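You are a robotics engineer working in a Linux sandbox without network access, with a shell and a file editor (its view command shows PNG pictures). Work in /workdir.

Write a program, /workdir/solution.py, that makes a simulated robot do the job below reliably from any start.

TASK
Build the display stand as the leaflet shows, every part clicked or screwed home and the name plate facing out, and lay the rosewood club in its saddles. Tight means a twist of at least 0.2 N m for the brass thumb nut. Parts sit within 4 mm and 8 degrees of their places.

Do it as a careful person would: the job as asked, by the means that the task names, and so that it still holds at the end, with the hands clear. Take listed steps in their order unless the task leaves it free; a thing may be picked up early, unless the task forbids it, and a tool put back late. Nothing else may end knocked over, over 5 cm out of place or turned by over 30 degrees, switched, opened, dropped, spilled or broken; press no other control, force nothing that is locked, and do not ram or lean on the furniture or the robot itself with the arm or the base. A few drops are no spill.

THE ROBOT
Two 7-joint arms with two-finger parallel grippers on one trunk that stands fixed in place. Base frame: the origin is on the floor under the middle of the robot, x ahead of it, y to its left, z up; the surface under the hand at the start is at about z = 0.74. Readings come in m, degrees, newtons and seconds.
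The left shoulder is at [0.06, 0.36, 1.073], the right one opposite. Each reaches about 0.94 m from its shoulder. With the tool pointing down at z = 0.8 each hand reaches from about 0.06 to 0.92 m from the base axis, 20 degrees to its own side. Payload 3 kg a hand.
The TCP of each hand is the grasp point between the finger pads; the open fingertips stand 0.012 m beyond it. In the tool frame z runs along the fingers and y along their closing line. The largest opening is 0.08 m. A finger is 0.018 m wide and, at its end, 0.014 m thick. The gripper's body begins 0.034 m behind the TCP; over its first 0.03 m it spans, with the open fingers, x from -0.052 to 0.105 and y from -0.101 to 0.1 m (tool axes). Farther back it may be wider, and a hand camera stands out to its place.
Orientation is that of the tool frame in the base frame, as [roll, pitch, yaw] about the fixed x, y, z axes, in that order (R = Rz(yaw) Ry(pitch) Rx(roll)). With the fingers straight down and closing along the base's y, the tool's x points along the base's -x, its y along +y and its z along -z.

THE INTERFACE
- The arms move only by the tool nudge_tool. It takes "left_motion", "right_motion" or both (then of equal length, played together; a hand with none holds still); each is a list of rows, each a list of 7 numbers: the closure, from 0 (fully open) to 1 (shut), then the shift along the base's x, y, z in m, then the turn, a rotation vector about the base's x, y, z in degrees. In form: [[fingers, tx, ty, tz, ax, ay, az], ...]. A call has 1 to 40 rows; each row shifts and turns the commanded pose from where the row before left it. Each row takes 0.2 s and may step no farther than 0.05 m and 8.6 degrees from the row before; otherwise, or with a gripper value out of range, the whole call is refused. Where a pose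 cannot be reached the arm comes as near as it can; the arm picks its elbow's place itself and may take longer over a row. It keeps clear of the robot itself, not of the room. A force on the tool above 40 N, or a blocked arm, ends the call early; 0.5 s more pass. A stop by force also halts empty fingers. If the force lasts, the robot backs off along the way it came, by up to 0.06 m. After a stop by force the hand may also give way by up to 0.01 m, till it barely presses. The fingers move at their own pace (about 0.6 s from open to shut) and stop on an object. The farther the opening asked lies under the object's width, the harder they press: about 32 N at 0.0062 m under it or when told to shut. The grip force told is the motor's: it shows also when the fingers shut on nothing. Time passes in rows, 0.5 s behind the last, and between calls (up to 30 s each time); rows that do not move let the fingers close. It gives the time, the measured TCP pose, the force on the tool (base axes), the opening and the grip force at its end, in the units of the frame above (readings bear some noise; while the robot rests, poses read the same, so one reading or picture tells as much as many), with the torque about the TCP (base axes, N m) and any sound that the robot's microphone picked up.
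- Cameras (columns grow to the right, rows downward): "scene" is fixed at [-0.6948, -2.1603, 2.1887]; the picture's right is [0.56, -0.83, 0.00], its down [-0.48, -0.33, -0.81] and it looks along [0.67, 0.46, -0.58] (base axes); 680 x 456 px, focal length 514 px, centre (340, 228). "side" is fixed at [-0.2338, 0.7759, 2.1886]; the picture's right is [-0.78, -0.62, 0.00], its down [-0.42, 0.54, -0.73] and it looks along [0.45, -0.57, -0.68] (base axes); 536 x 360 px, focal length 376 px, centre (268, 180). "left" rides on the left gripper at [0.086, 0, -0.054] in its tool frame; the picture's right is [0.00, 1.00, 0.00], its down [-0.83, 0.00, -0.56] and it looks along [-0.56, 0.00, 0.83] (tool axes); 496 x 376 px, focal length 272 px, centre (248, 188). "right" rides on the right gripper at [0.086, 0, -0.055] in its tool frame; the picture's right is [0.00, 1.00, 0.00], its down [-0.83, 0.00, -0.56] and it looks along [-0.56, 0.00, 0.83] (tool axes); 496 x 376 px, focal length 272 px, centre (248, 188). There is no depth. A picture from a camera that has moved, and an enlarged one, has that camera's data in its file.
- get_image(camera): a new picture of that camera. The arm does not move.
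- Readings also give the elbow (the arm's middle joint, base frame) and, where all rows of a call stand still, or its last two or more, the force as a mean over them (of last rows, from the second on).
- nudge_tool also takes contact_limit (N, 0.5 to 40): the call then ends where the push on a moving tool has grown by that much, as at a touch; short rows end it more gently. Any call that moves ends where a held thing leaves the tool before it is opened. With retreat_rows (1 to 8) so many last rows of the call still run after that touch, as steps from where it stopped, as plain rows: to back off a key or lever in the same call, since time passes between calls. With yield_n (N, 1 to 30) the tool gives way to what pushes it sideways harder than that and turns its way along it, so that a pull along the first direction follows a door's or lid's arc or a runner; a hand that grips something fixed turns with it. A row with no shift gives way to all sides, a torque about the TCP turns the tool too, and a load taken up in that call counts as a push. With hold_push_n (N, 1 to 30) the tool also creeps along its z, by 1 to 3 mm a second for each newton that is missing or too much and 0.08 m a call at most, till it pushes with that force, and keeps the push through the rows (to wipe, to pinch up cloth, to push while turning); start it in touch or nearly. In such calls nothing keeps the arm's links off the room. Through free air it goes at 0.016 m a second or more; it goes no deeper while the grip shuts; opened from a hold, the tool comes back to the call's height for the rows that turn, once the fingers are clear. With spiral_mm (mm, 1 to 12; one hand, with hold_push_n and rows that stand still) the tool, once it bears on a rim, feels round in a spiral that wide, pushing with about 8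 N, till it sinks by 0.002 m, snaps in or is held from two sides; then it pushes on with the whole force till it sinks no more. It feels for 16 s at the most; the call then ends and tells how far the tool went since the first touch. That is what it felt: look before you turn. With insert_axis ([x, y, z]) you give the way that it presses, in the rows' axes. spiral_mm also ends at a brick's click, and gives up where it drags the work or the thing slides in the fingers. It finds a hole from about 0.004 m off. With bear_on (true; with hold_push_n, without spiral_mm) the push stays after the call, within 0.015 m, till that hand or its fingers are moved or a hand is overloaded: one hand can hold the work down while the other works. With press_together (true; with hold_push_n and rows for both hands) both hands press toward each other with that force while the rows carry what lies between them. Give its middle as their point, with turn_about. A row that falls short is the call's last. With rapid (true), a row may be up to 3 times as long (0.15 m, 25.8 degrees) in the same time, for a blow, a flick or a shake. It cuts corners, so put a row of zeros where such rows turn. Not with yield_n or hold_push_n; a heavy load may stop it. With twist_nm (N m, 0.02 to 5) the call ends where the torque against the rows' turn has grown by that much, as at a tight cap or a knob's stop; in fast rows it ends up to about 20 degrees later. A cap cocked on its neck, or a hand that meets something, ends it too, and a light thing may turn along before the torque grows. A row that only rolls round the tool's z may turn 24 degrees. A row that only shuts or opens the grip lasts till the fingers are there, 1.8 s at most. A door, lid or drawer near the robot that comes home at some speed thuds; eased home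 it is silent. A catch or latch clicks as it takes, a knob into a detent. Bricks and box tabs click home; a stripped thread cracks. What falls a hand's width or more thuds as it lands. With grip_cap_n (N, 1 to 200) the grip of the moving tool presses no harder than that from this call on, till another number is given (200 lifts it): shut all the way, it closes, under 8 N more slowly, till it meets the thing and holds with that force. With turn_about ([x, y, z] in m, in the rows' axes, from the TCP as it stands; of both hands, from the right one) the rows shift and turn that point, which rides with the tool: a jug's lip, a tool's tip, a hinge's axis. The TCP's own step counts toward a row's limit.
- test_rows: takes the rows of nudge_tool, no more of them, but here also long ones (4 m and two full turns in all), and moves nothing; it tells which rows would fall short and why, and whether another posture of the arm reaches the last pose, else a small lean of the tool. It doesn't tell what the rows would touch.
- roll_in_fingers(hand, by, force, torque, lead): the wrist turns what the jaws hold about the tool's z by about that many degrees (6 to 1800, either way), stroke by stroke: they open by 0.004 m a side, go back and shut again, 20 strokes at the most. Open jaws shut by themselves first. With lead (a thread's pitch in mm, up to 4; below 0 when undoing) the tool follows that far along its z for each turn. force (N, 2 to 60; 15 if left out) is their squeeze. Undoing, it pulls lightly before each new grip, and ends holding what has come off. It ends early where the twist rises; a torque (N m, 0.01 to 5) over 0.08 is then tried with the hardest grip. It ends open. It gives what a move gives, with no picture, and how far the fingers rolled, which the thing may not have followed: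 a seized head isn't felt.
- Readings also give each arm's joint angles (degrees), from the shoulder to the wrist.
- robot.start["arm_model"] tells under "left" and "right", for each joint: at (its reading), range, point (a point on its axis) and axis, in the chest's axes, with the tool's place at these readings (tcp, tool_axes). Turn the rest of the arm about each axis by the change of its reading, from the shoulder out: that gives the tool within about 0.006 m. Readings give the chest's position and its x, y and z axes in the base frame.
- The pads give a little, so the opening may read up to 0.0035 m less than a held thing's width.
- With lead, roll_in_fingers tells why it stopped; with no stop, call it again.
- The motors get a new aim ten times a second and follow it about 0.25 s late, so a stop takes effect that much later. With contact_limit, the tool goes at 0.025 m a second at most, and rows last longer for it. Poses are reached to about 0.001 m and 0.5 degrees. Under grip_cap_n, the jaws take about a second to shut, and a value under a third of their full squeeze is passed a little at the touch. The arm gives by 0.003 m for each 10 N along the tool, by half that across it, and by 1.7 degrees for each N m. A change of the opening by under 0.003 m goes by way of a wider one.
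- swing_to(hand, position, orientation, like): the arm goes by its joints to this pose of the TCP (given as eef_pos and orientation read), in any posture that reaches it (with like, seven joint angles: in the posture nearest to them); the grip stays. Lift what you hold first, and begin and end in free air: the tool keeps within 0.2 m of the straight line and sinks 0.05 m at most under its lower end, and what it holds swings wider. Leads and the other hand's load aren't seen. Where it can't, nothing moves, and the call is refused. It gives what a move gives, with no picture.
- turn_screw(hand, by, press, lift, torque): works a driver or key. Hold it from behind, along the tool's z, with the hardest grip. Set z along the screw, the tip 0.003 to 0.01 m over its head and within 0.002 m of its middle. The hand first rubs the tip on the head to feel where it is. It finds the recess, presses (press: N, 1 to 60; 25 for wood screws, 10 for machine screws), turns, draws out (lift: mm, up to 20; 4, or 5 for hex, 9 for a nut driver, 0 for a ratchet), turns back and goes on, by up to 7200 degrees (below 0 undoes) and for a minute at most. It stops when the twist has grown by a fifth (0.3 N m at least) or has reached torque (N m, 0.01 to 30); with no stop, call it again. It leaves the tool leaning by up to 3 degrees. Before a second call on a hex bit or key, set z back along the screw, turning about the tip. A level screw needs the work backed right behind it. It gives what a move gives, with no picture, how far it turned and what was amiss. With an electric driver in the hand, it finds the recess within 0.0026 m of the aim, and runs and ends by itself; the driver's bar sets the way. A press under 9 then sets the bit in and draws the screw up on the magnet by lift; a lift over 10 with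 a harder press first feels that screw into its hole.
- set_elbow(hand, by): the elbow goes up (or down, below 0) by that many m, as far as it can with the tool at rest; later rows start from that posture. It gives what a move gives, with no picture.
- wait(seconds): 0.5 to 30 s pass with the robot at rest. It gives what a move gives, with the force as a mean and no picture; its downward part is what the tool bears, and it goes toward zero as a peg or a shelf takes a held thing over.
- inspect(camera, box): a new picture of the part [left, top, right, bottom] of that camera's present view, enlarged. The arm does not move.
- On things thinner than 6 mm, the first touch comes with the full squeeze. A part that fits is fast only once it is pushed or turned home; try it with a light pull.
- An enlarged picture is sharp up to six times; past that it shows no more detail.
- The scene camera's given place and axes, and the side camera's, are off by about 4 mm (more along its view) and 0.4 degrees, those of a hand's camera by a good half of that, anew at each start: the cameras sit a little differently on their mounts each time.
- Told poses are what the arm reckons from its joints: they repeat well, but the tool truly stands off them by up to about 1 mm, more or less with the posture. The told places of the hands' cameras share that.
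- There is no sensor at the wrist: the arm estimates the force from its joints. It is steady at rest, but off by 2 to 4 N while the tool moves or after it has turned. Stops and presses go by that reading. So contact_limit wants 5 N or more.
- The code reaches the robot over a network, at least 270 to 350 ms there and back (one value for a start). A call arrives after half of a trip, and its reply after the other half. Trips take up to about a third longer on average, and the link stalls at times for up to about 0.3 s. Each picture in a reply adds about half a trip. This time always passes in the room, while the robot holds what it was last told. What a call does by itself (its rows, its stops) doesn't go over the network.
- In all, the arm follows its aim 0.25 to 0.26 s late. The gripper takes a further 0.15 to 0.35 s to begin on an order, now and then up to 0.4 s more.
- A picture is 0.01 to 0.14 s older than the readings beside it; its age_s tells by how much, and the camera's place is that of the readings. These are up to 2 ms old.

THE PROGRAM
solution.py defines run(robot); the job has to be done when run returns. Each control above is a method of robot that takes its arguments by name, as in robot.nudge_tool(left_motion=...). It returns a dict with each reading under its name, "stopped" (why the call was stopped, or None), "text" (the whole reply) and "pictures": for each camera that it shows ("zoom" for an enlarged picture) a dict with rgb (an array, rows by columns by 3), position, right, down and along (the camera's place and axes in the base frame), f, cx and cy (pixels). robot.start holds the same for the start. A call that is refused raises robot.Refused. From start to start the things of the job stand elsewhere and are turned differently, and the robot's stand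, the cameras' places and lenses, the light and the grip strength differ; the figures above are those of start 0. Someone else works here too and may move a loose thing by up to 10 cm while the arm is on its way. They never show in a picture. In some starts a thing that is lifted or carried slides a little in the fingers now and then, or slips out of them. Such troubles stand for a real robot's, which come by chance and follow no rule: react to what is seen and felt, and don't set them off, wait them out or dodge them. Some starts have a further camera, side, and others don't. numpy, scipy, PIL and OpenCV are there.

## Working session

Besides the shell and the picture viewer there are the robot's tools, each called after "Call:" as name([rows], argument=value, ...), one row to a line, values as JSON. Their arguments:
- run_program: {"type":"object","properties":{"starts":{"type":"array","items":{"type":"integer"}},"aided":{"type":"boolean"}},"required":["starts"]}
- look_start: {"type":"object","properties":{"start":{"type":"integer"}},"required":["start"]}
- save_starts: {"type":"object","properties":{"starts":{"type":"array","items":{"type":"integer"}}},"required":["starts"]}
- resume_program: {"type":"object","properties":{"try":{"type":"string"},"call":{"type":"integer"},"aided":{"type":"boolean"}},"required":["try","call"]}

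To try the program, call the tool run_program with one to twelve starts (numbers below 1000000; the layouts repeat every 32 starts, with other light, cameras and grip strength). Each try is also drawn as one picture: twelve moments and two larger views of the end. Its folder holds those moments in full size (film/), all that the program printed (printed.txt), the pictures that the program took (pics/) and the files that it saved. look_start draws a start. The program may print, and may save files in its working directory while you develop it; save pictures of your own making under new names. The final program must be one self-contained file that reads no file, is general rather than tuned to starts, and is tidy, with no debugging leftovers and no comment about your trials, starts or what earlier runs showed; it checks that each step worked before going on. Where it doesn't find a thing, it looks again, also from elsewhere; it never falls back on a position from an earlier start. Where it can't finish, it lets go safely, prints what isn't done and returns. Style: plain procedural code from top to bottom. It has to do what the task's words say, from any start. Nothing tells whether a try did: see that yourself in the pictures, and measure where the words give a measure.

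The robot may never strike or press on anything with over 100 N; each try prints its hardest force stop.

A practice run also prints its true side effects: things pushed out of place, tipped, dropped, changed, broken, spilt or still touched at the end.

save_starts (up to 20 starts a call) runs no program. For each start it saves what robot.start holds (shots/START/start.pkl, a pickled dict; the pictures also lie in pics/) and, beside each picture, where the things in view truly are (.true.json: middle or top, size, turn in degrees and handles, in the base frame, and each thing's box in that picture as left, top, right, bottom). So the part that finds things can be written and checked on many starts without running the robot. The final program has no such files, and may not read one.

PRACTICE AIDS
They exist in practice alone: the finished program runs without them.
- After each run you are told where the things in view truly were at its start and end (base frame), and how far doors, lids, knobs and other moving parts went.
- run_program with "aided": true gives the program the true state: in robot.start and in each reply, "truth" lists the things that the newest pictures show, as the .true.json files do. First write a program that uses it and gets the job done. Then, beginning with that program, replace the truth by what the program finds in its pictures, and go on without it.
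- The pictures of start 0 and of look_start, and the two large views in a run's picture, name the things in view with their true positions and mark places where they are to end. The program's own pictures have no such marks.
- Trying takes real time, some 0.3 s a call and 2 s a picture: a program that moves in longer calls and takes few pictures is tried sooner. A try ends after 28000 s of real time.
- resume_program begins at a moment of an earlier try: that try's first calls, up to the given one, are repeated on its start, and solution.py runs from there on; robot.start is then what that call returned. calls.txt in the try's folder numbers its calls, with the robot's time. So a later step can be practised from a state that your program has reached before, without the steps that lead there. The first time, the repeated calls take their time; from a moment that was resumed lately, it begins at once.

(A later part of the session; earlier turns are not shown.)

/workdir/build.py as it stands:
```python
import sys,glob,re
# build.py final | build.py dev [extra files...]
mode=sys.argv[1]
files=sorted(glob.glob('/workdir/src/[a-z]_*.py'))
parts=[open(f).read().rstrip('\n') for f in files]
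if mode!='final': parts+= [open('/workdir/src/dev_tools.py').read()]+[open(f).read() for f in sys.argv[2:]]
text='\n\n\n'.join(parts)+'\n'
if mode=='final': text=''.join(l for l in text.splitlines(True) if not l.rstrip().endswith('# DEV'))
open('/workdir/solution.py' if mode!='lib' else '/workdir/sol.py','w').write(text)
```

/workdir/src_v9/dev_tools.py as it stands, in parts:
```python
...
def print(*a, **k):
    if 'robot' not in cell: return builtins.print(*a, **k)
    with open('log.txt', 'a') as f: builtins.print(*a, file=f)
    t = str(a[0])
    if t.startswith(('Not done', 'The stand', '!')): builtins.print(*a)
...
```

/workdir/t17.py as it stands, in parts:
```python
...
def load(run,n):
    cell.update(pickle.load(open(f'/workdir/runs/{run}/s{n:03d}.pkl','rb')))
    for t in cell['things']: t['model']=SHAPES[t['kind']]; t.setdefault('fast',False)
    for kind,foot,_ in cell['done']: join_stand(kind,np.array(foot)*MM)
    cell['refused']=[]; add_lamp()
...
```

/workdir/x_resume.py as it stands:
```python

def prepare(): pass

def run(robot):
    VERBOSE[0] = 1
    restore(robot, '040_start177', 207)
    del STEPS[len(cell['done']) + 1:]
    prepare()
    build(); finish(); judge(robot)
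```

```bash
cd /workdir && cat src/h_*.py
```

```text
# ---------------------------------------------------------------- handling the parts

LEAD = 0.0015 / 360  # how far a nut goes down its stud for each degree
TIGHT = 0.35  # the twist, in N m, by which a nut is felt to be tight


def holds(hand, width):
    return max(width - 0.007, 0.002) < finger_gap(hand) < width + 0.004


def clear_of(hand, part, pose):
    """The tool's pose, drawn back upward till the fingertips are just above the part."""
    away = unit(UP - pose[:3, 1] * pose[2, 1])
    tips = carry_points(pose, finger_points(finger_gap(hand)))[:, 2].min()
    top = min(corners(part)[:, 2].max(), pose[2, 3] + 0.025)
    return shifted(pose, max(top + 0.006 - tips, 0.012) * away)


def backed_off(pose, distance):
    return shifted(pose, -distance * pose[:3, 2])


def refuse(hand, place):
    cell['refused'].append((hand, place))
    return False


def can_carry_out(plan):
    """Tests the arms' whole ways, and bars the stance where one would fall short."""
    hand, grip = plan['hand'], plan['grip']
    source, target = plan['source'] @ grip['pose'], plan['target'] @ grip['pose']
    way = route(hand, tool(hand), source) + [source]
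    if not can_follow(hand, way):
        return refuse(hand, source)
    carry = low_route(hand, source, target, plan['part'], grip)
    if not can_follow(hand, way + carry[::len(carry) // 10 + 1] + [target]):
        return refuse(hand, target)
    if plan['aim'] != 'other hand':
        return True
    taker, place = other_hand(hand), plan['target'] @ plan['taken']['pose']
    return can_follow(taker, route(taker, tool(taker), backed_off(place, 0.14)) + [place]) or refuse(taker, place)


def workable_plan(parts, seat):
    for attempt in range(25):
        plans = itertools.chain([choose_plan(parts, seat)], map(righting_plan, parts), map(dragging_plan, parts))
        plan = next(filter(None, plans), None)
        if plan is None:
            return None
        park(other_hand(plan['hand']))
        if np.abs(reading(plan['hand'], 'joint angles')[2]) > 45 or attempt == 3 or plan['aim'] == 'other hand':
            park(plan['hand'])
        if can_carry_out(plan):
            return plan
    return None


def in_hand(part):
    """Tells whether the part is still held, if only by a thinner piece; goes looking for it if it has slipped out."""
    if 'held' in part and not holds(part['hand'], part['width']):
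        hand, grasp = part['hand'], inverse(part.pop('held'))
        gap = set_gap(hand, 0)
        print('! SLIPPED', part['kind'], cell['robot'].n, tool(hand)[:3, 3], gap)  # DEV
        if gap > 0.002:
            slide = 0.85 * room_to_slide(part, grasp) if gap < part['width'] else 0
            part['pose'] = shifted(part['pose'], -slide * UP)
            part.update(width=gap + 0.001, held=inverse(tool(hand)) @ part['pose'])
        else:
            find_again(part, middle(part))
    return 'held' in part


def pick_up(plan):
    """Looks at the part from afar and from close by, and grips it; tells whether it is in the hand."""
    hand, part, grip = plan['hand'], plan['part'], plan['grip']
    spin, planned = inverse(part['pose']) @ plan['source'], plan['source'] @ grip['pose']
    ask_gap(hand, grip['width'] + SLACK)
    if not travel(hand, planned):
        return refuse(hand, planned)
    for close in (False, True):
        if not still_there(hand, part):
            found = find_again(part, middle(part), part['pose'])
            if found and 'examined' in part and apart(found['pose'], part['pose']) < 0.002:
                found['faint'] = True
            return False
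        place = part['pose'] @ spin @ grip['pose']
        if apart(place, planned) > 0.005 or np.linalg.norm(turn_between(place, planned)) > 12:
            return False
        move(hand, place if close else clear_of(hand, part, place), pace=0.003 if close else 0.005, contact_limit=7)
    if apart(tool(hand), place) < 0.0025:
        set_gap(hand, 0)
    if not holds(hand, grip['width']):
        set_gap(hand, grip['width'] + SLACK)
        move(hand, clear_of(hand, part, tool(hand)), pace=0.005)
        find_again(part, middle(part), part['pose'])
        return refuse(hand, planned)
    part.update(hand=hand, width=grip['width'], held=inverse(tool(hand)) @ part['pose'] @ spin)
    return True


def carry_to(plan, pose):
    """Carries the part to above a pose; tells whether it has come there."""
    hand, part = plan['hand'], plan['part']
    park(other_hand(hand))
    grip = dict(plan['grip'], pose=inverse(part['held']))
    way = low_route(hand, tool(hand), pose @ grip['pose'], part, grip)
    print('    carry', len(way), 'heights', [round((p[2, 3] - cell['table']) * 1e3) for p in way[::4]])  # DEV
    if move(hand, way[0], pace=0.008, settle=0):
        move(hand, *way[1:], pace=0.016)
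    if apart(tool(hand), way[-1]) > 0.003: print('    short', (tool(hand) - way[-1])[:3, 3], turn_between(tool(hand), way[-1]), reading(hand, 'ft_force'))  # DEV
    return in_hand(part) and apart(tool(hand), way[-1]) < 0.01


def let_go(part):
    hand = part['hand']
    del part['held']
    set_gap(hand, part['width'] + SLACK)
    move(hand, clear_of(hand, part, tool(hand)), pace=0.008)


def lower(hand, goal):
    """Lowers the tool gently till it meets something; gives its height above the goal."""
    move(hand, shifted(goal, -0.004 * UP), pace=0.002, settle=0, contact_limit=6)
    return tool(hand)[2, 3] - goal[2, 3]


def set_aside(plan):
    """Puts the part down on the table: where the plan has it wait, or else where there is room, or where it was."""
    hand, part = plan['hand'], plan['part']
    elsewhere = itertools.islice(resting_places(part, hand, plan['grip'], plan['rest'], 0.3), 0, 24, 6)
    for spot in itertools.chain([plan['target']] * (plan['aim'] == 'table'), elsewhere, [plan['source']]):
        if carry_to(plan, spot):
            sighted = sight_held(part, take_view(hand, corners(part, 0.012)))
            goal = spot @ inverse(part['held'])
            move(hand, shifted(goal, 0.01 * UP), pace=0.005, contact_limit=6)
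            if (lower(hand, goal) < 0.006 or not sighted) and in_hand(part):
                let_go(part)
                if lean(part['pose']) > 4 or not sighted or part['kind'] == 'plate':
                    find_again(part, middle(part))
                else:
                    part['pose'] = frame((*part['pose'][:2, 3], spot[2, 3]), turn('z', heading(part['pose'][:3, 0])))
        if not in_hand(part):
            return


def drag(plan):
    """Presses the fingertips on the part and draws it along; then looks where it has come to lie."""
    hand, part = plan['hand'], plan['part']
    start, shift = plan['source'] @ plan['grip']['pose'], (plan['target'] - plan['source'])[:3, 3]
    ask_gap(hand, SLACK)
    if travel(hand, start) and move(hand, shifted(start, 0.008 * UP), pace=0.005, contact_limit=7):
        lower(hand, shifted(start, -0.004 * UP))
        move(hand, shifted(tool(hand), shift), pace=0.002, hold_push_n=7)
    refuse(hand, start)
    find_again(part, middle(part) + shift / 2, plan['target'])


def hand_over(plan):
    """Holds the part out to the other hand, which takes it by its top and stands it on the table."""
    giver, taker, part, grip = plan['hand'], other_hand(plan['hand']), plan['part'], plan['taken']
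    sight_held(part, take_view(giver, corners(part, 0.012)))
    if not carry_to(plan, plan['target']):
        return
    ask_gap(taker, grip['width'] + SLACK)
    arrived = move(taker, *route(taker, tool(taker), backed_off(part['pose'] @ grip['pose'], 0.14)))
    for distance in 0.08, 0.04, 0:
        arrived = arrived and holds(giver, part['width'])
        if arrived:
            fingers = hand_as_thing(tool(giver), finger_gap(giver))
            sight_held(part, take_view(taker, corners(part, 0.012)), [fingers])
            arrived = move(taker, backed_off(part['pose'] @ grip['pose'], distance), pace=0.005, contact_limit=7)
    if arrived and set_gap(taker, 0) and holds(taker, grip['width']):
        part.update(hand=taker, width=grip['width'], held=inverse(tool(taker)) @ part['pose'])
        plan.update(hand=taker, grip=grip, rest=np.eye(3))
    else:
        refuse(giver, plan['source'] @ plan['grip']['pose'])
    free = other_hand(plan['hand'])
    set_gap(free, max(finger_gap(free), cell['opening'][free]) + SLACK)
    move(free, backed_off(tool(free), 0.13), pace=0.01)


def turned_about(pose, point, degrees):
    return frame(point, turn('z', degrees)) @ frame(-point) @ pose


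def screw_tight(part, home):
    """Runs the nut down its stud, stroke by stroke, and on till it is tight; if that is at its home, it is fast."""
    hand, width = part['hand'], part['width']
    first, axis, obstacles = tool(hand), part['pose'][:3, 3], others_than(part)
    height, sunk, stops = part['pose'][2, 3] - home[2, 3], 0, 0

    def pose_at(angle, sink):
        return shifted(turned_about(first, axis, angle), -min(sink, height) * UP)

    def is_free(angle):
        pose = pose_at(angle, height)
        room = room_for(carry_points(pose, hand_points(width + SLACK)), obstacles)
        return arm_ease(hand, pose) > 0.5 * arm_ease(hand, first) and room > 0.3

    def stroke(end, step, lead, **options):
        start = turn_between(first, tool(hand))[2]
        angles = np.linspace(start, end, int(abs(end - start) / step) + 2)[1:]
        move(hand, *(pose_at(angle, sunk + (behind - angle) * lead) for angle in angles), settle=1, **options)

    ahead, behind = (way * max([0, *itertools.takewhile(lambda step: is_free(way * step), range(10, 101, 10))])
                     for way in (-1, 1))
    print('    strokes', ahead, behind, round(height * 1e3, 1))  # DEV
    if behind - ahead < 20:
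        refuse(hand, first)
        return
    stroke(behind, 7, 0)
    while stops < 6 and sunk < height + 0.003:
        free_run = (height - 0.002 - sunk) / LEAD
        end = max(ahead, behind - max(free_run, 45))
        if free_run > 45:
            stroke(end, 7, LEAD)
        else:
            stroke(end, 3, LEAD, twist_nm=TIGHT)
            if cell['reading']['stopped']:
                stroke(end, 3, LEAD)
                stops += 1
            else:
                stops = max(stops - 1, 0)
        sunk += (behind - end) * LEAD
        print('      stroke', round(behind - end), 'sum', round(sunk / LEAD), stops, reading(hand, 'wrist_torque')[2])  # DEV
        set_gap(hand, width + 0.007)
        stroke(behind, 7, 0)
        set_gap(hand, 0)
        if not holds(hand, width):
            return
    set_gap(hand, width + 0.007)
    views = [take_view(hand, corners(part, 0.012))]
    pose, share = fit(dict(part, pose=home), views, obstacles, (1, 1, 4, 0.01, 0.01, 0.01), (4, 2.5, 1.5, 1),
                      [frame(rise * MM * UP) for rise in (3, 6, 9)])
    note('screwed', dict(part, pose=home), pose, share, share, views)  # DEV
    part['fast'] = pose[2, 3] - home[2, 3] < 0.0025 if share > 0.3 else stops >= 6


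def hook_in(part, goal):
    """Dips one end of the plate into its slot and draws it against the slot's end, so that the other end clears."""
    hand, home = part['hand'], goal @ part['held']
    over, dipped, drawn, level = (home @ frame((along * MM, 0, rise * MM), turn('y', tilt)) @ inverse(part['held'])
                                  for along, rise, tilt in ((-2.5, 18, 4), (-2.5, 11, 4), (1.5, 11, 4), (1.5, 7, 0)))
    move(hand, over, pace=0.003)
    if move(hand, dipped, pace=0.002, contact_limit=6):
        move(hand, drawn, level, pace=0.0008)
    print('    hooked', ((tool(hand) - level)[:3, 3] * 1e3).round(1), reading(hand, 'ft_force'))  # DEV


def push_home(part, goal):
    """Lowers the part into its seat, feels for the hole if it meets the rim, and presses; tells whether it is in."""
    hand, clicks, since = part['hand'], part['model']['clicks'], cell['clicks']
    height = lower(hand, goal)
    print('    lowered', ((tool(hand) - goal)[:3, 3] * 1e3).round(1))  # DEV
    if part['kind'] == 'club':
        return height < 0.007
    if height > 0.003:
        nudge(hand, still_rows(hand, 3), hold_push_n=8, spiral_mm=3, insert_axis=[0, 0, -1])
    for force in 14, 25:
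        if tool(hand)[2, 3] - goal[2, 3] < 0.005 and holds(hand, part['width']):
            move(hand, shifted(tool(hand), -0.01 * UP), pace=0.002, settle=0, contact_limit=force)
        print('    pressed', ((tool(hand) - goal)[:3, 3] * 1e3).round(1))  # DEV
        height, part['fast'] = tool(hand)[2, 3] - goal[2, 3], clicks and cell['clicks'] > since
        if part['fast'] or (height < 0.0025 and not clicks):
            return True
    return height < 0.0015


def bring_home(plan, seat, depth):
    """Sights the held part over its seat (given in the stand's frame), and pushes it home or sets it on its thread."""
    hand, part, stand = plan['hand'], plan['part'], cell['stand']
    if not carry_to(plan, stand['pose'] @ seat):
        return False
    view = take_view(hand)
    if not sight_held(part, view) or not sight_stand([view]):
        return False
    for _ in range(3):
        move(hand, shifted(stand['pose'] @ seat @ inverse(part['held']), (depth + 0.01) * UP), pace=0.008)
        if not in_hand(part):
            return False
        around = np.vstack([corners(part, 0.008), corners(dict(part, pose=stand['pose'] @ seat), 0.006)])
        views = [take_view(hand), take_view(hand, around)]
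        if not sight_held(part, views[1]) or not sight_stand(views, 0.2):
            return False
        goal = stand['pose'] @ seat @ inverse(part['held'])
        move(hand, shifted(goal, (depth + 0.003) * UP), pace=0.003, contact_limit=8)
        if part['kind'] == 'plate':
            hook_in(part, goal)
        if part['kind'] == 'nut':
            arrived = abs(lower(hand, shifted(goal, depth * UP))) < 0.0025
        else:
            arrived = push_home(part, goal)
        if arrived or not holds(hand, part['width']):
            return part['fast'] or in_hand(part)
        move(hand, shifted(tool(hand), 0.008 * UP), pace=0.004)
    return False


def shows_as_known(hand, part):
    views, spin = [take_view(hand, corners(part, 0.012))], min(3, spin_doubt(part['model']))
    pose, share = fit(part, views, others_than(part), (3, 3, 2, 2, 2, spin), (5, 3, 1.5, 1))
    note('seated', part, pose, share, share, views)  # DEV
    return share > 0.4 and apart(pose, part['pose']) < 0.0025 and lean(pose) < 4


def is_seated(hand, part, seat):
    """Looks at a part that has been let go, from several sides if in doubt, and tells whether it sits in its seat."""
    in_place = sight_stand([take_view(hand)])
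    if not in_place:
        find_stand_again()
    part['pose'] = home = cell['stand']['pose'] @ seat
    at_a_glance = in_place and part['kind'] not in ('nut', 'plate', 'club')
    if not part['fast'] and not (at_a_glance and shows_as_known(hand, part)):
        found = find_again(part, middle(part), home)
        if not found or part['kind'] == 'nut':
            return False
        error = inverse(home) @ found['pose']
        spun = abs(wrap(heading(error[:3, 0]), part['model']['period'])) if part['model']['period'] else 0
        offset = (middle(found) - middle(part)) * (1, 1, 0.55 if part['kind'] == 'club' else 1)
        if np.linalg.norm(offset) > 0.0035 or max(lean(error), spun) > 7:
            return False
        part = found
    cell['things'] = others_than(part)
    return True


def join_stand(kind, foot):
    """From now on a part of this kind counts as a piece of the stand."""
    stand, pieces = cell['stand']['model'], SHAPES[kind]
    edges, solids = (np.c_[rows[:, :3] + foot, rows[:, 3:]] for rows in (pieces['edges'], pieces['solids']))
    cell['stand']['model'] = shape([stand['edges'], edges], np.vstack([stand['solids'], solids]),
                                   stand['stuff'], stand['marks'], 360, floors=stand['floors'])


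def mount(kind, foot, depth):
    """Carries out one step of the leaflet; tells whether the part is in its place."""
    cell['refused'], dead_ends = [], 0
    for _ in range(24):
        snapshot()  # DEV
        if not things_of(kind) and not look_for(kind):
            return False
        part = things_of(kind)[0]
        if kind in ('plate', 'club') and 'examined' not in part:
            find_again(part, middle(part), part['pose'])
            continue
        home = cell['stand']['pose'] @ frame(foot)
        threaded = [nut for nut in things_of(kind) if kind == 'nut' and np.hypot(*(nut['pose'] - home)[:2, 3]) < 0.005]
        plan = workable_plan(threaded or things_of(kind), home)
        stuck = plan is None or (threaded and plan['aim'] != 'seat')
        dead_ends += bool(stuck or 'last_resort' in plan)
        if dead_ends > 4:
            return False
        if stuck:
            cell['refused'] = []
            find_again(part, middle(part))
            continue
        hand, part, seat = plan['hand'], plan['part'], inverse(cell['stand']['pose']) @ plan['target']
        print('  plan', hand, plan['aim'], round(plan['cost'], 2), plan['source'][:3, 3], tool_angles(hand, plan['source'] @ plan['grip']['pose']).round(), plan['target'][:3, 3], tool_angles(hand, plan['target'] @ plan['grip']['pose']).round(), round(lean(plan['target'])))  # DEV
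        if plan['aim'] == 'drag':
            drag(plan)
            continue
        if not pick_up(plan):
            continue
        if plan['aim'] == 'other hand':
            hand_over(plan)
        elif plan['aim'] == 'seat' and (threaded or bring_home(plan, seat, depth)):
            if kind == 'nut':
                screw_tight(part, cell['stand']['pose'] @ seat)
            let_go(part)
            if is_seated(hand, part, seat):
                return True
        if in_hand(part):
            set_aside(plan)
            if 'held' in part:
                return False
            if plan['aim'] == 'seat':
                find_stand_again()
    return False


def run(robot):
    chest = np.array(robot.start['chest position'])
    cell.update(robot=robot, reading=robot.start, things=[], beside=[], done=[], refused=[], clicks=0, table=0.74,
                mount={}, lens={}, opening=dict.fromkeys(HANDS, WIDEST),
                shoulder={hand: chest + (0.06, 0.36 * SIDE[hand], 0) for hand in HANDS})
    try:
        if survey():
            build()
    except robot.Refused as refusal:
        print('The robot refused:', refusal)
    finish()


def build():
    for kind, foot, depth in STEPS[len(cell['done']):]:
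        print('STEP', kind, foot, cell['reading']['time_s'], time.strftime('%H:%M:%S'))  # DEV
        if not mount(kind, np.array(foot) * MM, depth * MM):
            break
        join_stand(kind, np.array(foot) * MM)
        cell['done'].append((kind, foot, depth))


def finish():
    """Puts down what is still held, takes the hands clear and tells what isn't done."""
    for part in cell['things']:
        if 'held' in part:
            hand = part['hand']
            lower(hand, shifted(tool(hand), (cell['table'] - corners(part)[:, 2].min()) * UP))
            let_go(part)
    for hand in HANDS:
        park(hand)
    left = [kind for kind, _, _ in STEPS[len(cell['done']):]]
    print('Not done: ' + ', '.join(left) if left else 'The stand is built and the club is on it.')
```

```bash
cd /workdir && cat t40.py; python t40.py 2>&1 | tail -30; grep -n "stroke" runs/043_start191/log.txt | head -80
```

```text
import glob,re
for f in sorted(glob.glob('runs/043_*/log.txt')+glob.glob('runs/037_*/log.txt')):
    T=open(f).read().split('STEP ')
    for s in T:
        if not s.startswith('nut'): continue
        st=re.findall(r'stroke (\d+) sum (\d+) (\d) (\S+)',s)
        if not st: continue
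        tail=[f"{x[2]}:{float(x[3]):+.2f}" for x in st[-9:]]
        mv=re.findall(r'stand plinth v\d+ share (\S+) .*moved \[(.*?)\] \[(.*?)\]',s)[-1]
        ag=re.findall(r'again plinth \[(.*?)\]',s)
        print(f[14:17],re.findall(r'strokes (.*)',s)[-1],st[-1][1],' '.join(tail),'|',mv[0],mv[1].split()[:2],mv[2].split()[2],'AGAIN' if ag else '', 'STOP' if 'passed its limit' in s else '')
175 -100 100 7.5 2185 0:-0.15 0:-0.05 0:+0.08 1:+0.30 2:+0.30 3:+0.25 4:+0.29 5:+0.23 6:+0.30 | 0.78 ['0.6', '0.2'] -0.1  
175 -100 100 8.0 2300 0:-0.02 1:+0.06 2:+0.18 3:+0.18 4:+0.14 5:+0.20 4:+0.26 5:+0.14 6:+0.14 | 0.70 ['-0.2', '-0.6'] 0.4  
176 -100 100 7.5 2225 0:-0.14 1:+0.25 0:+0.18 1:+0.51 2:+0.17 3:+0.34 4:+0.25 5:+0.43 6:+0.20 | 0.73 ['0.3', '-0.5'] -0.3  
176 -100 100 8.5 2198 0:-0.15 0:+0.04 0:+0.15 1:+0.37 2:+0.43 3:+0.46 4:+0.23 5:+0.32 6:+0.17 | 0.76 ['1.4', '-2.'] 0.2  
177 -100 100 8.2 2693 1:+0.05 0:+0.09 1:+0.25 2:+0.08 3:-0.04 4:-0.19 5:+0.01 4:-0.08 5:-0.12 | 0.76 ['0.5', '0.9'] -1.  
177 -10 100 8.0 2645 0:+0.12 0:-0.15 0:+0.02 0:+0.14 0:+0.00 0:+0.12 0:+0.05 1:-0.02 0:+0.04 | 0.72 ['0.3', '-0.2'] 0.3  
178 -100 100 8.2 2203 0:+0.13 0:+0.05 0:-0.01 1:+0.19 2:+0.18 3:+0.11 4:+0.31 5:+0.43 6:+0.58 | 0.72 ['0.', '-0.1'] -0.3  
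178 -100 100 7.4 2191 0:-0.01 0:-0.07 0:-0.20 1:+0.45 2:+0.49 3:+0.36 4:+0.52 5:+0.16 6:+0.37 | 0.79 ['0.4', '-0.8'] 0.4  
179 -100 100 7.8 2284 0:-0.07 1:+0.25 2:+0.39 3:+0.43 4:+0.13 5:+0.29 4:+0.10 5:+0.30 6:+0.24 | 0.76 ['-0.1', '0.4'] -0.1  
179 -100 100 8.1 2218 0:-0.05 0:+0.04 0:+0.13 1:+0.30 2:+0.25 3:+0.02 4:+0.26 5:+0.19 6:+0.25 | 0.77 ['-0.7', '-0.6'] -0.  
183 -100 100 8.1 2681 4:+0.04 3:-0.14 2:+0.10 1:+0.04 0:+0.15 1:+0.05 2:+0.04 3:+0.16 4:+0.19 | 0.68 ['1.4', '-1.4'] -0.1  
183 -100 100 7.5 2541 0:+0.01 0:-0.20 1:+0.13 0:-0.12 1:+0.14 0:+0.00 1:+0.14 0:+0.07 1:+0.24 | 0.62 ['0.', '-0.3'] 0.2 AGAIN 
190 -100 100 7.7 2263 0:+0.02 0:+0.18 0:+0.18 1:+0.41 2:+0.25 3:+0.17 4:+0.08 5:-0.13 6:-0.09 | 0.79 ['0.7', '-0.5'] -0.6  
190 -100 100 7.7 2317 0:+0.12 1:+0.26 2:+0.23 3:+0.27 2:+0.24 3:+0.24 4:+0.06 5:+0.28 6:+0.33 | 0.76 ['0.5', '0.5'] 0.2  STOP
191 -100 100 8.3 2276 0:+0.03 0:+0.00 0:+0.18 1:-0.09 2:+0.11 3:-0.22 4:+0.04 5:+0.06 6:+0.06 | 0.65 ['0.4', '0.'] -0.7  
191 -100 100 8.0 2215 0:-0.14 0:-0.06 0:+0.07 1:+0.31 2:+0.44 3:+0.56 4:+0.27 5:+0.22 6:+0.36 | 0.74 ['0.3', '-0.8'] 0.1  
192 -100 100 7.5 2346 0:+0.14 1:+0.34 2:+0.16 3:+0.13 2:+0.07 3:+0.23 4:+0.29 5:+0.20 6:+0.40 | 0.72 ['0.5', '0.2'] -0.2  
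192 -100 100 7.8 2208 0:-0.30 0:+0.01 0:+0.07 1:+0.13 2:+0.10 3:+0.16 4:+0.26 5:+0.25 6:+0.20 | 0.78 ['0.1', '0.5'] 0.3  
193 -100 100 8.2 2698 0:+0.08 0:+0.25 0:+0.06 0:+0.07 1:+0.11 2:+0.20 3:+0.17 4:+0.19 5:+0.06 | 0.66 ['-0.2', '0.4'] -0.3  
193 -100 100 0.1 765 1:-0.16 2:+0.05 1:-0.16 2:+0.04 3:-0.17 4:+0.06 5:-0.17 4:-0.07 5:+0.00 | 0.72 ['-0.1', '-1.2'] -0.4 AGAIN 
194 -100 100 8.8 2185 0:-0.06 0:+0.03 0:-0.12 1:+0.51 2:+0.72 3:+0.36 4:+0.44 5:+0.31 6:+0.43 | 0.75 ['0.3', '-1.'] -0.4  
194 -100 100 7.7 2139 0:-0.15 0:-0.05 0:+0.09 1:+0.02 2:+0.27 3:+0.61 4:+0.44 5:+0.43 6:+0.18 | 0.69 ['1.2', '-0.6'] 0.3  
195 -100 100 7.8 2201 0:+0.16 0:+0.02 0:+0.19 1:+0.22 2:+0.06 3:+0.26 4:+0.23 5:+0.31 6:+0.30 | 0.76 ['-0.2', '-0.'] -0.4  
195 -100 100 7.6 2205 0:+0.20 1:+0.30 0:+0.11 1:+0.59 2:+0.02 3:+0.22 4:+0.32 5:+0.16 6:+0.35 | 0.76 ['-0.3', '0.1'] 0.1  
196 -100 100 8.4 2173 0:-0.17 0:+0.05 0:+0.02 1:+0.27 2:+0.20 3:+0.24 4:+0.53 5:+0.18 6:+0.25 | 0.74 ['-2.3', '-0.8'] -0.8  
196 -10 100 7.8 2349 0:+0.11 0:+0.02 0:+0.03 1:+0.34 2:+0.32 3:+0.32 4:+0.24 5:+0.19 6:+0.25 | 0.70 ['1.6', '-1.5'] 0.5  
197 -100 100 8.2 2261 0:+0.06 0:+0.04 0:+0.22 1:+0.11 2:+0.38 3:+0.32 4:+0.40 5:+0.56 6:+0.47 | 0.24 ['2.7', '-1.7'] 0.9 AGAIN 
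197 -100 100 7.5 2350 1:-0.19 0:-0.44 0:+0.01 1:-0.15 2:-0.23 3:-0.21 4:-0.06 5:-0.26 6:-0.13 | 0.71 ['0.4', '0.5'] 0.1  
198 -100 100 7.7 2221 0:+0.06 0:-0.02 0:+0.10 1:+0.25 2:+0.27 3:+0.20 4:+0.35 5:+0.31 6:+0.09 | 0.69 ['-2.3', '-0.8'] -0.8  
198 -100 100 8.1 2227 0:+0.09 0:+0.09 0:+0.02 1:+0.11 2:+0.07 3:+0.06 4:+0.26 5:+0.18 6:+0.26 | 0.67 ['-0.7', '0.7'] 0.2  
85:    strokes -100 100 8.3
86:      stroke 200 sum 200 0 -0.08
87:      stroke 200 sum 400 0 -0.28
88:      stroke 200 sum 600 0 -0.22
89:      stroke 200 sum 800 0 -0.28
90:      stroke 200 sum 1000 0 -0.14
91:      stroke 200 sum 1200 0 -0.19
92:      stroke 200 sum 1400 0 -0.13
93:      stroke 111 sum 1511 0 0.01
94:      stroke 45 sum 1556 0 -0.14
95:      stroke 45 sum 1601 0 -0.12
96:      stroke 45 sum 1646 0 -0.03
97:      stroke 45 sum 1691 0 -0.03
98:      stroke 45 sum 1736 0 -0.14
99:      stroke 45 sum 1781 0 0.03
100:      stroke 45 sum 1826 0 -0.1
101:      stroke 45 sum 1871 0 0.01
102:      stroke 45 sum 1916 0 0.03
103:      stroke 45 sum 1961 0 0.0
104:      stroke 45 sum 2006 0 0.18
105:      stroke 45 sum 2051 1 -0.09
106:      stroke 45 sum 2096 2 0.11
107:      stroke 45 sum 2141 3 -0.22
108:      stroke 45 sum 2186 4 0.04
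109:      stroke 45 sum 2231 5 0.06
110:      stroke 45 sum 2276 6 0.06
124:    strokes -100 100 8.0
125:      stroke 200 sum 200 0 -0.26
126:      stroke 200 sum 400 0 -0.21
127:      stroke 200 sum 600 0 -0.21
128:      stroke 200 sum 800 0 -0.21
129:      stroke 200 sum 1000 0 -0.21
130:      stroke 200 sum 1200 0 -0.2
131:      stroke 200 sum 1400 0 -0.2
132:      stroke 50 sum 1450 0 -0.07
133:      stroke 45 sum 1495 0 0.13
134:      stroke 45 sum 1540 0 0.02
135:      stroke 45 sum 1585 0 -0.02
136:      stroke 45 sum 1630 0 0.09
137:      stroke 45 sum 1675 0 -0.08
138:      stroke 45 sum 1720 0 -0.02
139:      stroke 45 sum 1765 0 -0.16
140:      stroke 45 sum 1810 0 -0.07
141:      stroke 45 sum 1855 0 -0.14
142:      stroke 45 sum 1900 0 -0.06
143:      stroke 45 sum 1945 0 0.07
144:      stroke 45 sum 1990 1 0.31
145:      stroke 45 sum 2035 2 0.44
146:      stroke 45 sum 2080 3 0.56
147:      stroke 45 sum 2125 4 0.27
148:      stroke 45 sum 2170 5 0.22
149:      stroke 45 sum 2215 6 0.36
```

```bash
cd /workdir && ls runs/042_start183; cat runs/042_start183/printed.txt | tail; grep -n -i "stop" runs/042_start183/calls.txt | head -20; head -5 runs/042_start183/calls.txt
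```

```text
calls.txt
film
film.png
pics
printed.txt
solution.py
The stand is built and the club is on it.
1 3.7 s nudge_tool
2 7.1 s nudge_tool
3 10.9 s nudge_tool
4 12.5 s nudge_tool
5 12.9 s inspect
```

```bash
cd /workdir && ls runs/043_start183 runs/037_start177; ls runs/043_start183/pics | head; cat mkres.py; ls shots | head -3; python - <<'E'
import json,glob
f=sorted(glob.glob('shots/*/pics/*scene.true.json'))[0]
d=json.load(open(f))
print(json.dumps(d)[:2500])
E
```

```text
runs/037_start177:
calls.txt
film
film.png
log.txt
n025_look.pkl
n026_look.pkl
n027_held.pkl
n029_held.pkl
n029_stand.pkl
n031_seated.pkl
n032_look.pkl
n033_look.pkl
n034_held.pkl
n034_stand.pkl
n036_held.pkl
n036_stand.pkl
n037_stand.pkl
n038_seated.pkl
n039_look.pkl
n040_look.pkl
n043_recognise.pkl
n064_recognise.pkl
n067_recognise.pkl
n070_recognise.pkl
n073_recognise.pkl
n076_recognise.pkl
n079_recognise.pkl
n082_recognise.pkl
n085_recognise.pkl
n088_recognise.pkl
n089_look.pkl
n090_look.pkl
n091_held.pkl
n092_held.pkl
n093_held.pkl
n094_held.pkl
n095_held.pkl
n096_look.pkl
n097_look.pkl
n098_held.pkl
n098_stand.pkl
n100_held.pkl
n100_stand.pkl
n101_stand.pkl
n102_seated.pkl
n103_look.pkl
n104_look.pkl
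n105_held.pkl
n105_stand.pkl
n107_held.pkl
n107_stand.pkl
n108_screwed.pkl
n109_stand.pkl
n110_look.pkl
n111_look.pkl
n112_held.pkl
n112_stand.pkl
n114_held.pkl
n114_stand.pkl
n115_screwed.pkl
n116_stand.pkl
n117_look.pkl
n118_look.pkl
n119_held.pkl
n119_stand.pkl
n121_held.pkl
n121_stand.pkl
n122_stand.pkl
n123_seated.pkl
n126_recognise.pkl
n127_look.pkl
n128_look.pkl
n129_held.pkl
n129_stand.pkl
n131_held.pkl
n131_stand.pkl
n132_stand.pkl
n135_recognise.pkl
n136_look.pkl
n137_look.pkl
n138_held.pkl
n138_stand.pkl
n140_held.pkl
n140_stand.pkl
n141_stand.pkl
n142_look.pkl
n143_look.pkl
n144_held.pkl
n144_stand.pkl
n146_held.pkl
n146_stand.pkl
n147_stand.pkl
n148_look.pkl
n149_look.pkl
n152_recognise.pkl
n153_look.pkl
n154_look.pkl
n155_held.pkl
n155_stand.pkl
n157_held.pkl
n157_stand.pkl
n158_stand.pkl
n159_look.pkl
n160_look.pkl
n161_held.pkl
n162_look.pkl
n163_look.pkl
n164_held.pkl
n164_stand.pkl
n166_held.pkl
n166_stand.pkl
n167_stand.pkl
n168_look.pkl
n169_look.pkl
n170_held.pkl
n170_stand.pkl
n172_held.pkl
n172_stand.pkl
n173_stand.pkl
n174_look.pkl
n175_look.pkl
n176_held.pkl
n176_stand.pkl
n178_held.pkl
n178_stand.pkl
n179_stand.pkl
n188_recognise.pkl
n191_ball.pkl
n192_look.pkl
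n193_look.pkl
n194_stand.pkl
n196_stand.pkl
n197_stand.pkl
n206_recognise.pkl
n209_ball.pkl
pics
printed.txt
s052.pkl
s075.pkl
s097.pkl
s159.pkl
s171.pkl
s183.pkl
s195.pkl
s207.pkl
s219.pkl
s231.pkl
s243.pkl
s255.pkl
s289.pkl
s311.pkl
s486.pkl
s671.pkl
s694.pkl
s700.pkl
s731.pkl
s752.pkl
s773.pkl
s789.pkl
s809.pkl
s825.pkl
s847.pkl
s869.pkl
s891.pkl
s911.pkl
solution.py
v001.pkl
v002.pkl
v003.pkl
v004.pkl
v005.pkl
v006.pkl
v007.pkl
v008.pkl
v009.pkl
v010.pkl
v011.pkl
v012.pkl
v013.pkl
v014.pkl
v015.pkl
v016.pkl
v017.pkl
v018.pkl
v019.pkl
v020.pkl
v021.pkl
v022.pkl
v023.pkl
v024.pkl
v025.pkl
v026.pkl
v027.pkl
v028.pkl
v029.pkl
v030.pkl
v031.pkl
v032.pkl
v033.pkl
v034.pkl
v035.pkl
v036.pkl
v037.pkl
v038.pkl
v039.pkl
v040.pkl
v041.pkl
v042.pkl
v043.pkl
v044.pkl
v045.pkl
v046.pkl
v047.pkl
v048.pkl
v049.pkl
v050.pkl
v051.pkl
v052.pkl
v053.pkl
v054.pkl
v055.pkl
v056.pkl
v057.pkl
v058.pkl
v059.pkl
v060.pkl
v061.pkl
v062.pkl
v063.pkl
v064.pkl
v065.pkl
v066.pkl
v067.pkl
v068.pkl
v069.pkl
v070.pkl
v071.pkl
v072.pkl
v073.pkl
v074.pkl
v075.pkl
v076.pkl
v077.pkl
v078.pkl
v079.pkl
v080.pkl
v081.pkl
v082.pkl
v083.pkl
v084.pkl
v085.pkl
v086.pkl
v087.pkl
v088.pkl
v089.pkl
v090.pkl
v091.pkl
v092.pkl
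v093.pkl
v094.pkl
v095.pkl
v096.pkl
v097.pkl
v098.pkl
v099.pkl
v100.pkl
v101.pkl
v102.pkl
v103.pkl
v104.pkl
v105.pkl
v106.pkl
v107.pkl
v108.pkl
v109.pkl
v110.pkl
v111.pkl
v112.pkl
v113.pkl
v114.pkl
v115.pkl
v116.pkl
v117.pkl
v118.pkl
v119.pkl
v120.pkl
v121.pkl
v122.pkl
v123.pkl
v124.pkl
v125.pkl
v126.pkl
v127.pkl
v128.pkl
v129.pkl
v130.pkl
v131.pkl
v132.pkl
v133.pkl
v134.pkl
v135.pkl
v136.pkl
v137.pkl
v138.pkl
v139.pkl
v140.pkl
v141.pkl
v142.pkl
v143.pkl
v144.pkl
v145.pkl
v146.pkl
v147.pkl
v148.pkl
v149.pkl
v150.pkl
v151.pkl
v152.pkl
v153.pkl
v154.pkl
v155.pkl
v156.pkl
v157.pkl
v158.pkl
v159.pkl
v160.pkl
v161.pkl
v162.pkl
v163.pkl
v164.pkl
v165.pkl
v166.pkl
v167.pkl
v168.pkl
v169.pkl
v170.pkl
v171.pkl
v172.pkl
v173.pkl
v174.pkl
v175.pkl
v176.pkl
v177.pkl
v178.pkl
v179.pkl
v180.pkl
v181.pkl
v182.pkl
v183.pkl
v184.pkl
v185.pkl
v186.pkl
v187.pkl
v188.pkl
v189.pkl
v190.pkl
v191.pkl
v192.pkl
v193.pkl
v194.pkl
v195.pkl
v196.pkl
v197.pkl
v198.pkl
v199.pkl
v200.pkl
v201.pkl
v202.pkl
v203.pkl
v204.pkl
v205.pkl
v206.pkl
v207.pkl
v208.pkl
v209.pkl

runs/043_start183:
calls.txt
film
film.png
log.txt
n025_look.pkl
n026_look.pkl
n027_held.pkl
n029_held.pkl
n029_stand.pkl
n031_seated.pkl
n032_look.pkl
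n033_look.pkl
n034_held.pkl
n034_stand.pkl
n036_held.pkl
n036_stand.pkl
n037_stand.pkl
n038_seated.pkl
n039_look.pkl
n040_look.pkl
n041_held.pkl
n041_stand.pkl
n043_held.pkl
n043_stand.pkl
n044_stand.pkl
n045_seated.pkl
n046_look.pkl
n047_look.pkl
n048_held.pkl
n048_stand.pkl
n050_held.pkl
n050_stand.pkl
n051_screwed.pkl
n052_stand.pkl
n055_recognise.pkl
n076_recognise.pkl
n079_recognise.pkl
n082_recognise.pkl
n085_recognise.pkl
n088_recognise.pkl
n091_recognise.pkl
n094_recognise.pkl
n097_recognise.pkl
n100_recognise.pkl
n103_recognise.pkl
n106_recognise.pkl
n109_recognise.pkl
n112_recognise.pkl
n115_recognise.pkl
n118_recognise.pkl
n121_recognise.pkl
n124_recognise.pkl
n127_recognise.pkl
n142_recognise.pkl
n163_recognise.pkl
n164_look.pkl
n165_look.pkl
n166_held.pkl
n169_recognise.pkl
n170_look.pkl
n171_look.pkl
n172_held.pkl
n172_stand.pkl
n174_held.pkl
n174_stand.pkl
n175_screwed.pkl
n176_stand.pkl
n177_look.pkl
n178_look.pkl
n179_held.pkl
n179_stand.pkl
n181_held.pkl
n181_stand.pkl
n182_stand.pkl
n183_seated.pkl
n186_recognise.pkl
n187_look.pkl
n188_look.pkl
n189_held.pkl
n189_stand.pkl
n191_held.pkl
n191_stand.pkl
n192_stand.pkl
n195_recognise.pkl
n196_look.pkl
n197_look.pkl
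n200_recognise.pkl
n201_look.pkl
n202_look.pkl
n203_held.pkl
n203_stand.pkl
n205_held.pkl
n205_stand.pkl
n206_stand.pkl
n207_look.pkl
n208_look.pkl
n209_held.pkl
n209_stand.pkl
n211_held.pkl
n211_stand.pkl
n212_stand.pkl
n213_look.pkl
n214_look.pkl
n215_held.pkl
n215_stand.pkl
n217_held.pkl
n217_stand.pkl
n218_stand.pkl
n219_look.pkl
n220_look.pkl
n221_held.pkl
n222_look.pkl
n223_look.pkl
n224_held.pkl
n224_stand.pkl
n226_held.pkl
n226_stand.pkl
n227_stand.pkl
n228_look.pkl
n229_look.pkl
n230_held.pkl
n230_stand.pkl
n232_held.pkl
n232_stand.pkl
n233_stand.pkl
n234_look.pkl
n235_look.pkl
n236_held.pkl
n236_stand.pkl
n238_held.pkl
n238_stand.pkl
n239_stand.pkl
n248_recognise.pkl
n251_ball.pkl
n252_look.pkl
n253_look.pkl
n254_stand.pkl
n256_stand.pkl
n257_stand.pkl
n266_recognise.pkl
n269_ball.pkl
pics
printed.txt
s052.pkl
s075.pkl
s097.pkl
s118.pkl
s291.pkl
s492.pkl
s556.pkl
s721.pkl
s743.pkl
s750.pkl
s781.pkl
s795.pkl
s816.pkl
s839.pkl
s860.pkl
s876.pkl
s898.pkl
s919.pkl
s941.pkl
s961.pkl
solution.py
v001.pkl
v002.pkl
v003.pkl
v004.pkl
v005.pkl
v006.pkl
v007.pkl
v008.pkl
v009.pkl
v010.pkl
v011.pkl
v012.pkl
v013.pkl
v014.pkl
v015.pkl
v016.pkl
v017.pkl
v018.pkl
v019.pkl
v020.pkl
v021.pkl
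v022.pkl
v023.pkl
v024.pkl
v025.pkl
v026.pkl
v027.pkl
v028.pkl
v029.pkl
v030.pkl
v031.pkl
v032.pkl
v033.pkl
v034.pkl
v035.pkl
v036.pkl
v037.pkl
v038.pkl
v039.pkl
v040.pkl
v041.pkl
v042.pkl
v043.pkl
v044.pkl
v045.pkl
v046.pkl
v047.pkl
v048.pkl
v049.pkl
v050.pkl
v051.pkl
v052.pkl
v053.pkl
v054.pkl
v055.pkl
v056.pkl
v057.pkl
v058.pkl
v059.pkl
v060.pkl
v061.pkl
v062.pkl
v063.pkl
v064.pkl
v065.pkl
v066.pkl
v067.pkl
v068.pkl
v069.pkl
v070.pkl
v071.pkl
v072.pkl
v073.pkl
v074.pkl
v075.pkl
v076.pkl
v077.pkl
v078.pkl
v079.pkl
v080.pkl
v081.pkl
v082.pkl
v083.pkl
v084.pkl
v085.pkl
v086.pkl
v087.pkl
v088.pkl
v089.pkl
v090.pkl
v091.pkl
v092.pkl
v093.pkl
v094.pkl
v095.pkl
v096.pkl
v097.pkl
v098.pkl
v099.pkl
v100.pkl
v101.pkl
v102.pkl
v103.pkl
v104.pkl
v105.pkl
v106.pkl
v107.pkl
v108.pkl
v109.pkl
v110.pkl
v111.pkl
v112.pkl
v113.pkl
v114.pkl
v115.pkl
v116.pkl
v117.pkl
v118.pkl
v119.pkl
v120.pkl
v121.pkl
v122.pkl
v123.pkl
v124.pkl
v125.pkl
v126.pkl
v127.pkl
v128.pkl
v129.pkl
v130.pkl
v131.pkl
v132.pkl
v133.pkl
v134.pkl
v135.pkl
v136.pkl
v137.pkl
v138.pkl
v139.pkl
v140.pkl
v141.pkl
v142.pkl
v143.pkl
v144.pkl
v145.pkl
v146.pkl
v147.pkl
v148.pkl
v149.pkl
v150.pkl
v151.pkl
v152.pkl
v153.pkl
v154.pkl
v155.pkl
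v156.pkl
v157.pkl
v158.pkl
v159.pkl
v160.pkl
v161.pkl
v162.pkl
v163.pkl
v164.pkl
v165.pkl
v166.pkl
v167.pkl
v168.pkl
v169.pkl
v170.pkl
v171.pkl
v172.pkl
v173.pkl
v174.pkl
v175.pkl
v176.pkl
v177.pkl
v178.pkl
v179.pkl
v180.pkl
v181.pkl
v182.pkl
v183.pkl
v184.pkl
v185.pkl
v186.pkl
v187.pkl
v188.pkl
v189.pkl
v190.pkl
v191.pkl
v192.pkl
v193.pkl
v194.pkl
v195.pkl
v196.pkl
v197.pkl
v198.pkl
v199.pkl
v200.pkl
v201.pkl
v202.pkl
v203.pkl
v204.pkl
v205.pkl
v206.pkl
v207.pkl
v208.pkl
v209.pkl
v210.pkl
v211.pkl
v212.pkl
v213.pkl
v214.pkl
v215.pkl
v216.pkl
v217.pkl
v218.pkl
v219.pkl
v220.pkl
v221.pkl
v222.pkl
v223.pkl
v224.pkl
v225.pkl
v226.pkl
v227.pkl
v228.pkl
v229.pkl
v230.pkl
v231.pkl
v232.pkl
v233.pkl
v234.pkl
v235.pkl
v236.pkl
v237.pkl
v238.pkl
v239.pkl
v240.pkl
v241.pkl
v242.pkl
v243.pkl
v244.pkl
v245.pkl
v246.pkl
v247.pkl
v248.pkl
v249.pkl
v250.pkl
v251.pkl
v252.pkl
v253.pkl
v254.pkl
v255.pkl
v256.pkl
v257.pkl
v258.pkl
v259.pkl
v260.pkl
v261.pkl
v262.pkl
v263.pkl
v264.pkl
v265.pkl
v266.pkl
v267.pkl
v268.pkl
v269.pkl
000_left.json
000_left.png
000_right.json
000_right.png
000_scene.json
000_scene.png
000_side.json
000_side.png
007_zoom.json
007_zoom.png
import sys,subprocess
# mkres.py RUN N [steps] [verbose] [extra code file]
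run,n=sys.argv[1],int(sys.argv[2]); steps=int(sys.argv[3]) if len(sys.argv)>3 else 99; verb=int(sys.argv[4]) if len(sys.argv)>4 else 1
extra=open(sys.argv[5]).read() if len(sys.argv)>5 else ''
open('x_resume.py','w').write(f'''
def prepare(): pass
{extra}
def run(robot):
    VERBOSE[0] = {verb}
    restore(robot, '{run}', {n})
    del STEPS[len(cell['done']) + {steps}:]
    prepare()
    build(); finish(); judge(robot)
''')
subprocess.run(['python','build.py','dev','x_resume.py'])
0
1
10
{"time_s": 0.0, "things": [{"name": "walnut plinth", "centre": [0.69, -0.01, 0.764], "size": [0.47, 0.14, 0.048], "yaw": -94.0, "tilt": 0, "foot_top_z": [0.74, 0.788], "box": [118, 170, 192, 210]}, {"name": "red leather panel", "centre": [0.633, -0.33, 0.755], "size": [0.23, 0.052, 0.008], "yaw": 0.0, "tilt": 0, "foot_top_z": [0.751, 0.759], "box": [165, 199, 207, 225]}, {"name": "wooden token", "centre": [0.659, 0.505, 0.751], "size": [0.036, 0.036, 0.022], "yaw": 173.0, "tilt": 0, "foot_top_z": [0.74, 0.762], "box": [87, 161, 94, 167]}, {"name": "silver washer", "centre": [0.474, -0.339, 0.748], "size": [0.036, 0.036, 0.009], "yaw": -89.0, "tilt": 0, "foot_top_z": [0.744, 0.753], "box": [159, 226, 167, 231]}, {"name": "name plate", "centre": [0.493, 0.352, 0.764], "size": [0.11, 0.006, 0.04], "yaw": -90.0, "tilt": 0, "foot_top_z": [0.744, 0.784], "box": [72, 176, 87, 187]}, {"name": "silver washer", "centre": [0.531, -0.512, 0.744], "size": [0.036, 0.036, 0.009], "yaw": -38.0, "tilt": 0, "foot_top_z": [0.74, 0.749], "box": [193, 233, 201, 238]}, {"name": "rosewood club", "centre": [0.508, -0.01, 0.774], "size": [0.499, 0.09, 0.07], "yaw": -90.0, "tilt": 0, "foot_top_z": [0.737, 0.81], "box": [95, 186, 159, 221]}, {"name": "slim pillar", "centre": [0.535, 0.373, 0.781], "size": [0.024,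 0.03, 0.074], "yaw": 56.0, "tilt": 0, "foot_top_z": [0.744, 0.818], "box": [79, 168, 88, 181]}, {"name": "brass thumb nut", "centre": [0.463, -0.4, 0.752], "size": [0.027, 0.027, 0.017], "yaw": -9.0, "tilt": 0, "foot_top_z": [0.744, 0.761]}, {"name": "brass thumb nut", "centre": [0.429, -0.192, 0.748], "size": [0.027, 0.027, 0.017], "yaw": 115.0, "tilt": 0, "foot_top_z": [0.74, 0.757]}, {"name": "silver concho", "centre": [0.413, -0.395, 0.753], "size": [0.028, 0.028, 0.027], "yaw": 25.0, "tilt": 0, "foot_top_z": [0.74, 0.767]}, {"name": "stout pillar", "centre": [0.539, 0.477, 0.777], "size": [0.032, 0.04, 0.074], "yaw": -26.0, "tilt": 0, "foot_top_z": [0.74, 0.814], "box": [68, 162, 78, 177]}, {"name": "small saddle", "centre": [0.633, 0.402, 0.756], "size": [0.03, 0.058, 0.025], "yaw": -90.0, "tilt": 0, "foot_top_z": [0.744, 0.769], "box": [91, 165, 104, 174]}, {"name": "silver concho", "centre": [0.42, -0.502, 0.753], "size": [0.028, 0.028, 0.027], "yaw": 46.0, "tilt": 0, "foot_top_z": [0.74, 0.767], "box": [173, 242, 180, 248]}, {"name": "large saddle", "centre": [0.623, 0.32, 0.756], "size": [0.056, 0.096, 0.025], "yaw": -90.0, "tilt": 0, "foot_top_z": [0.744, 0.769],
```

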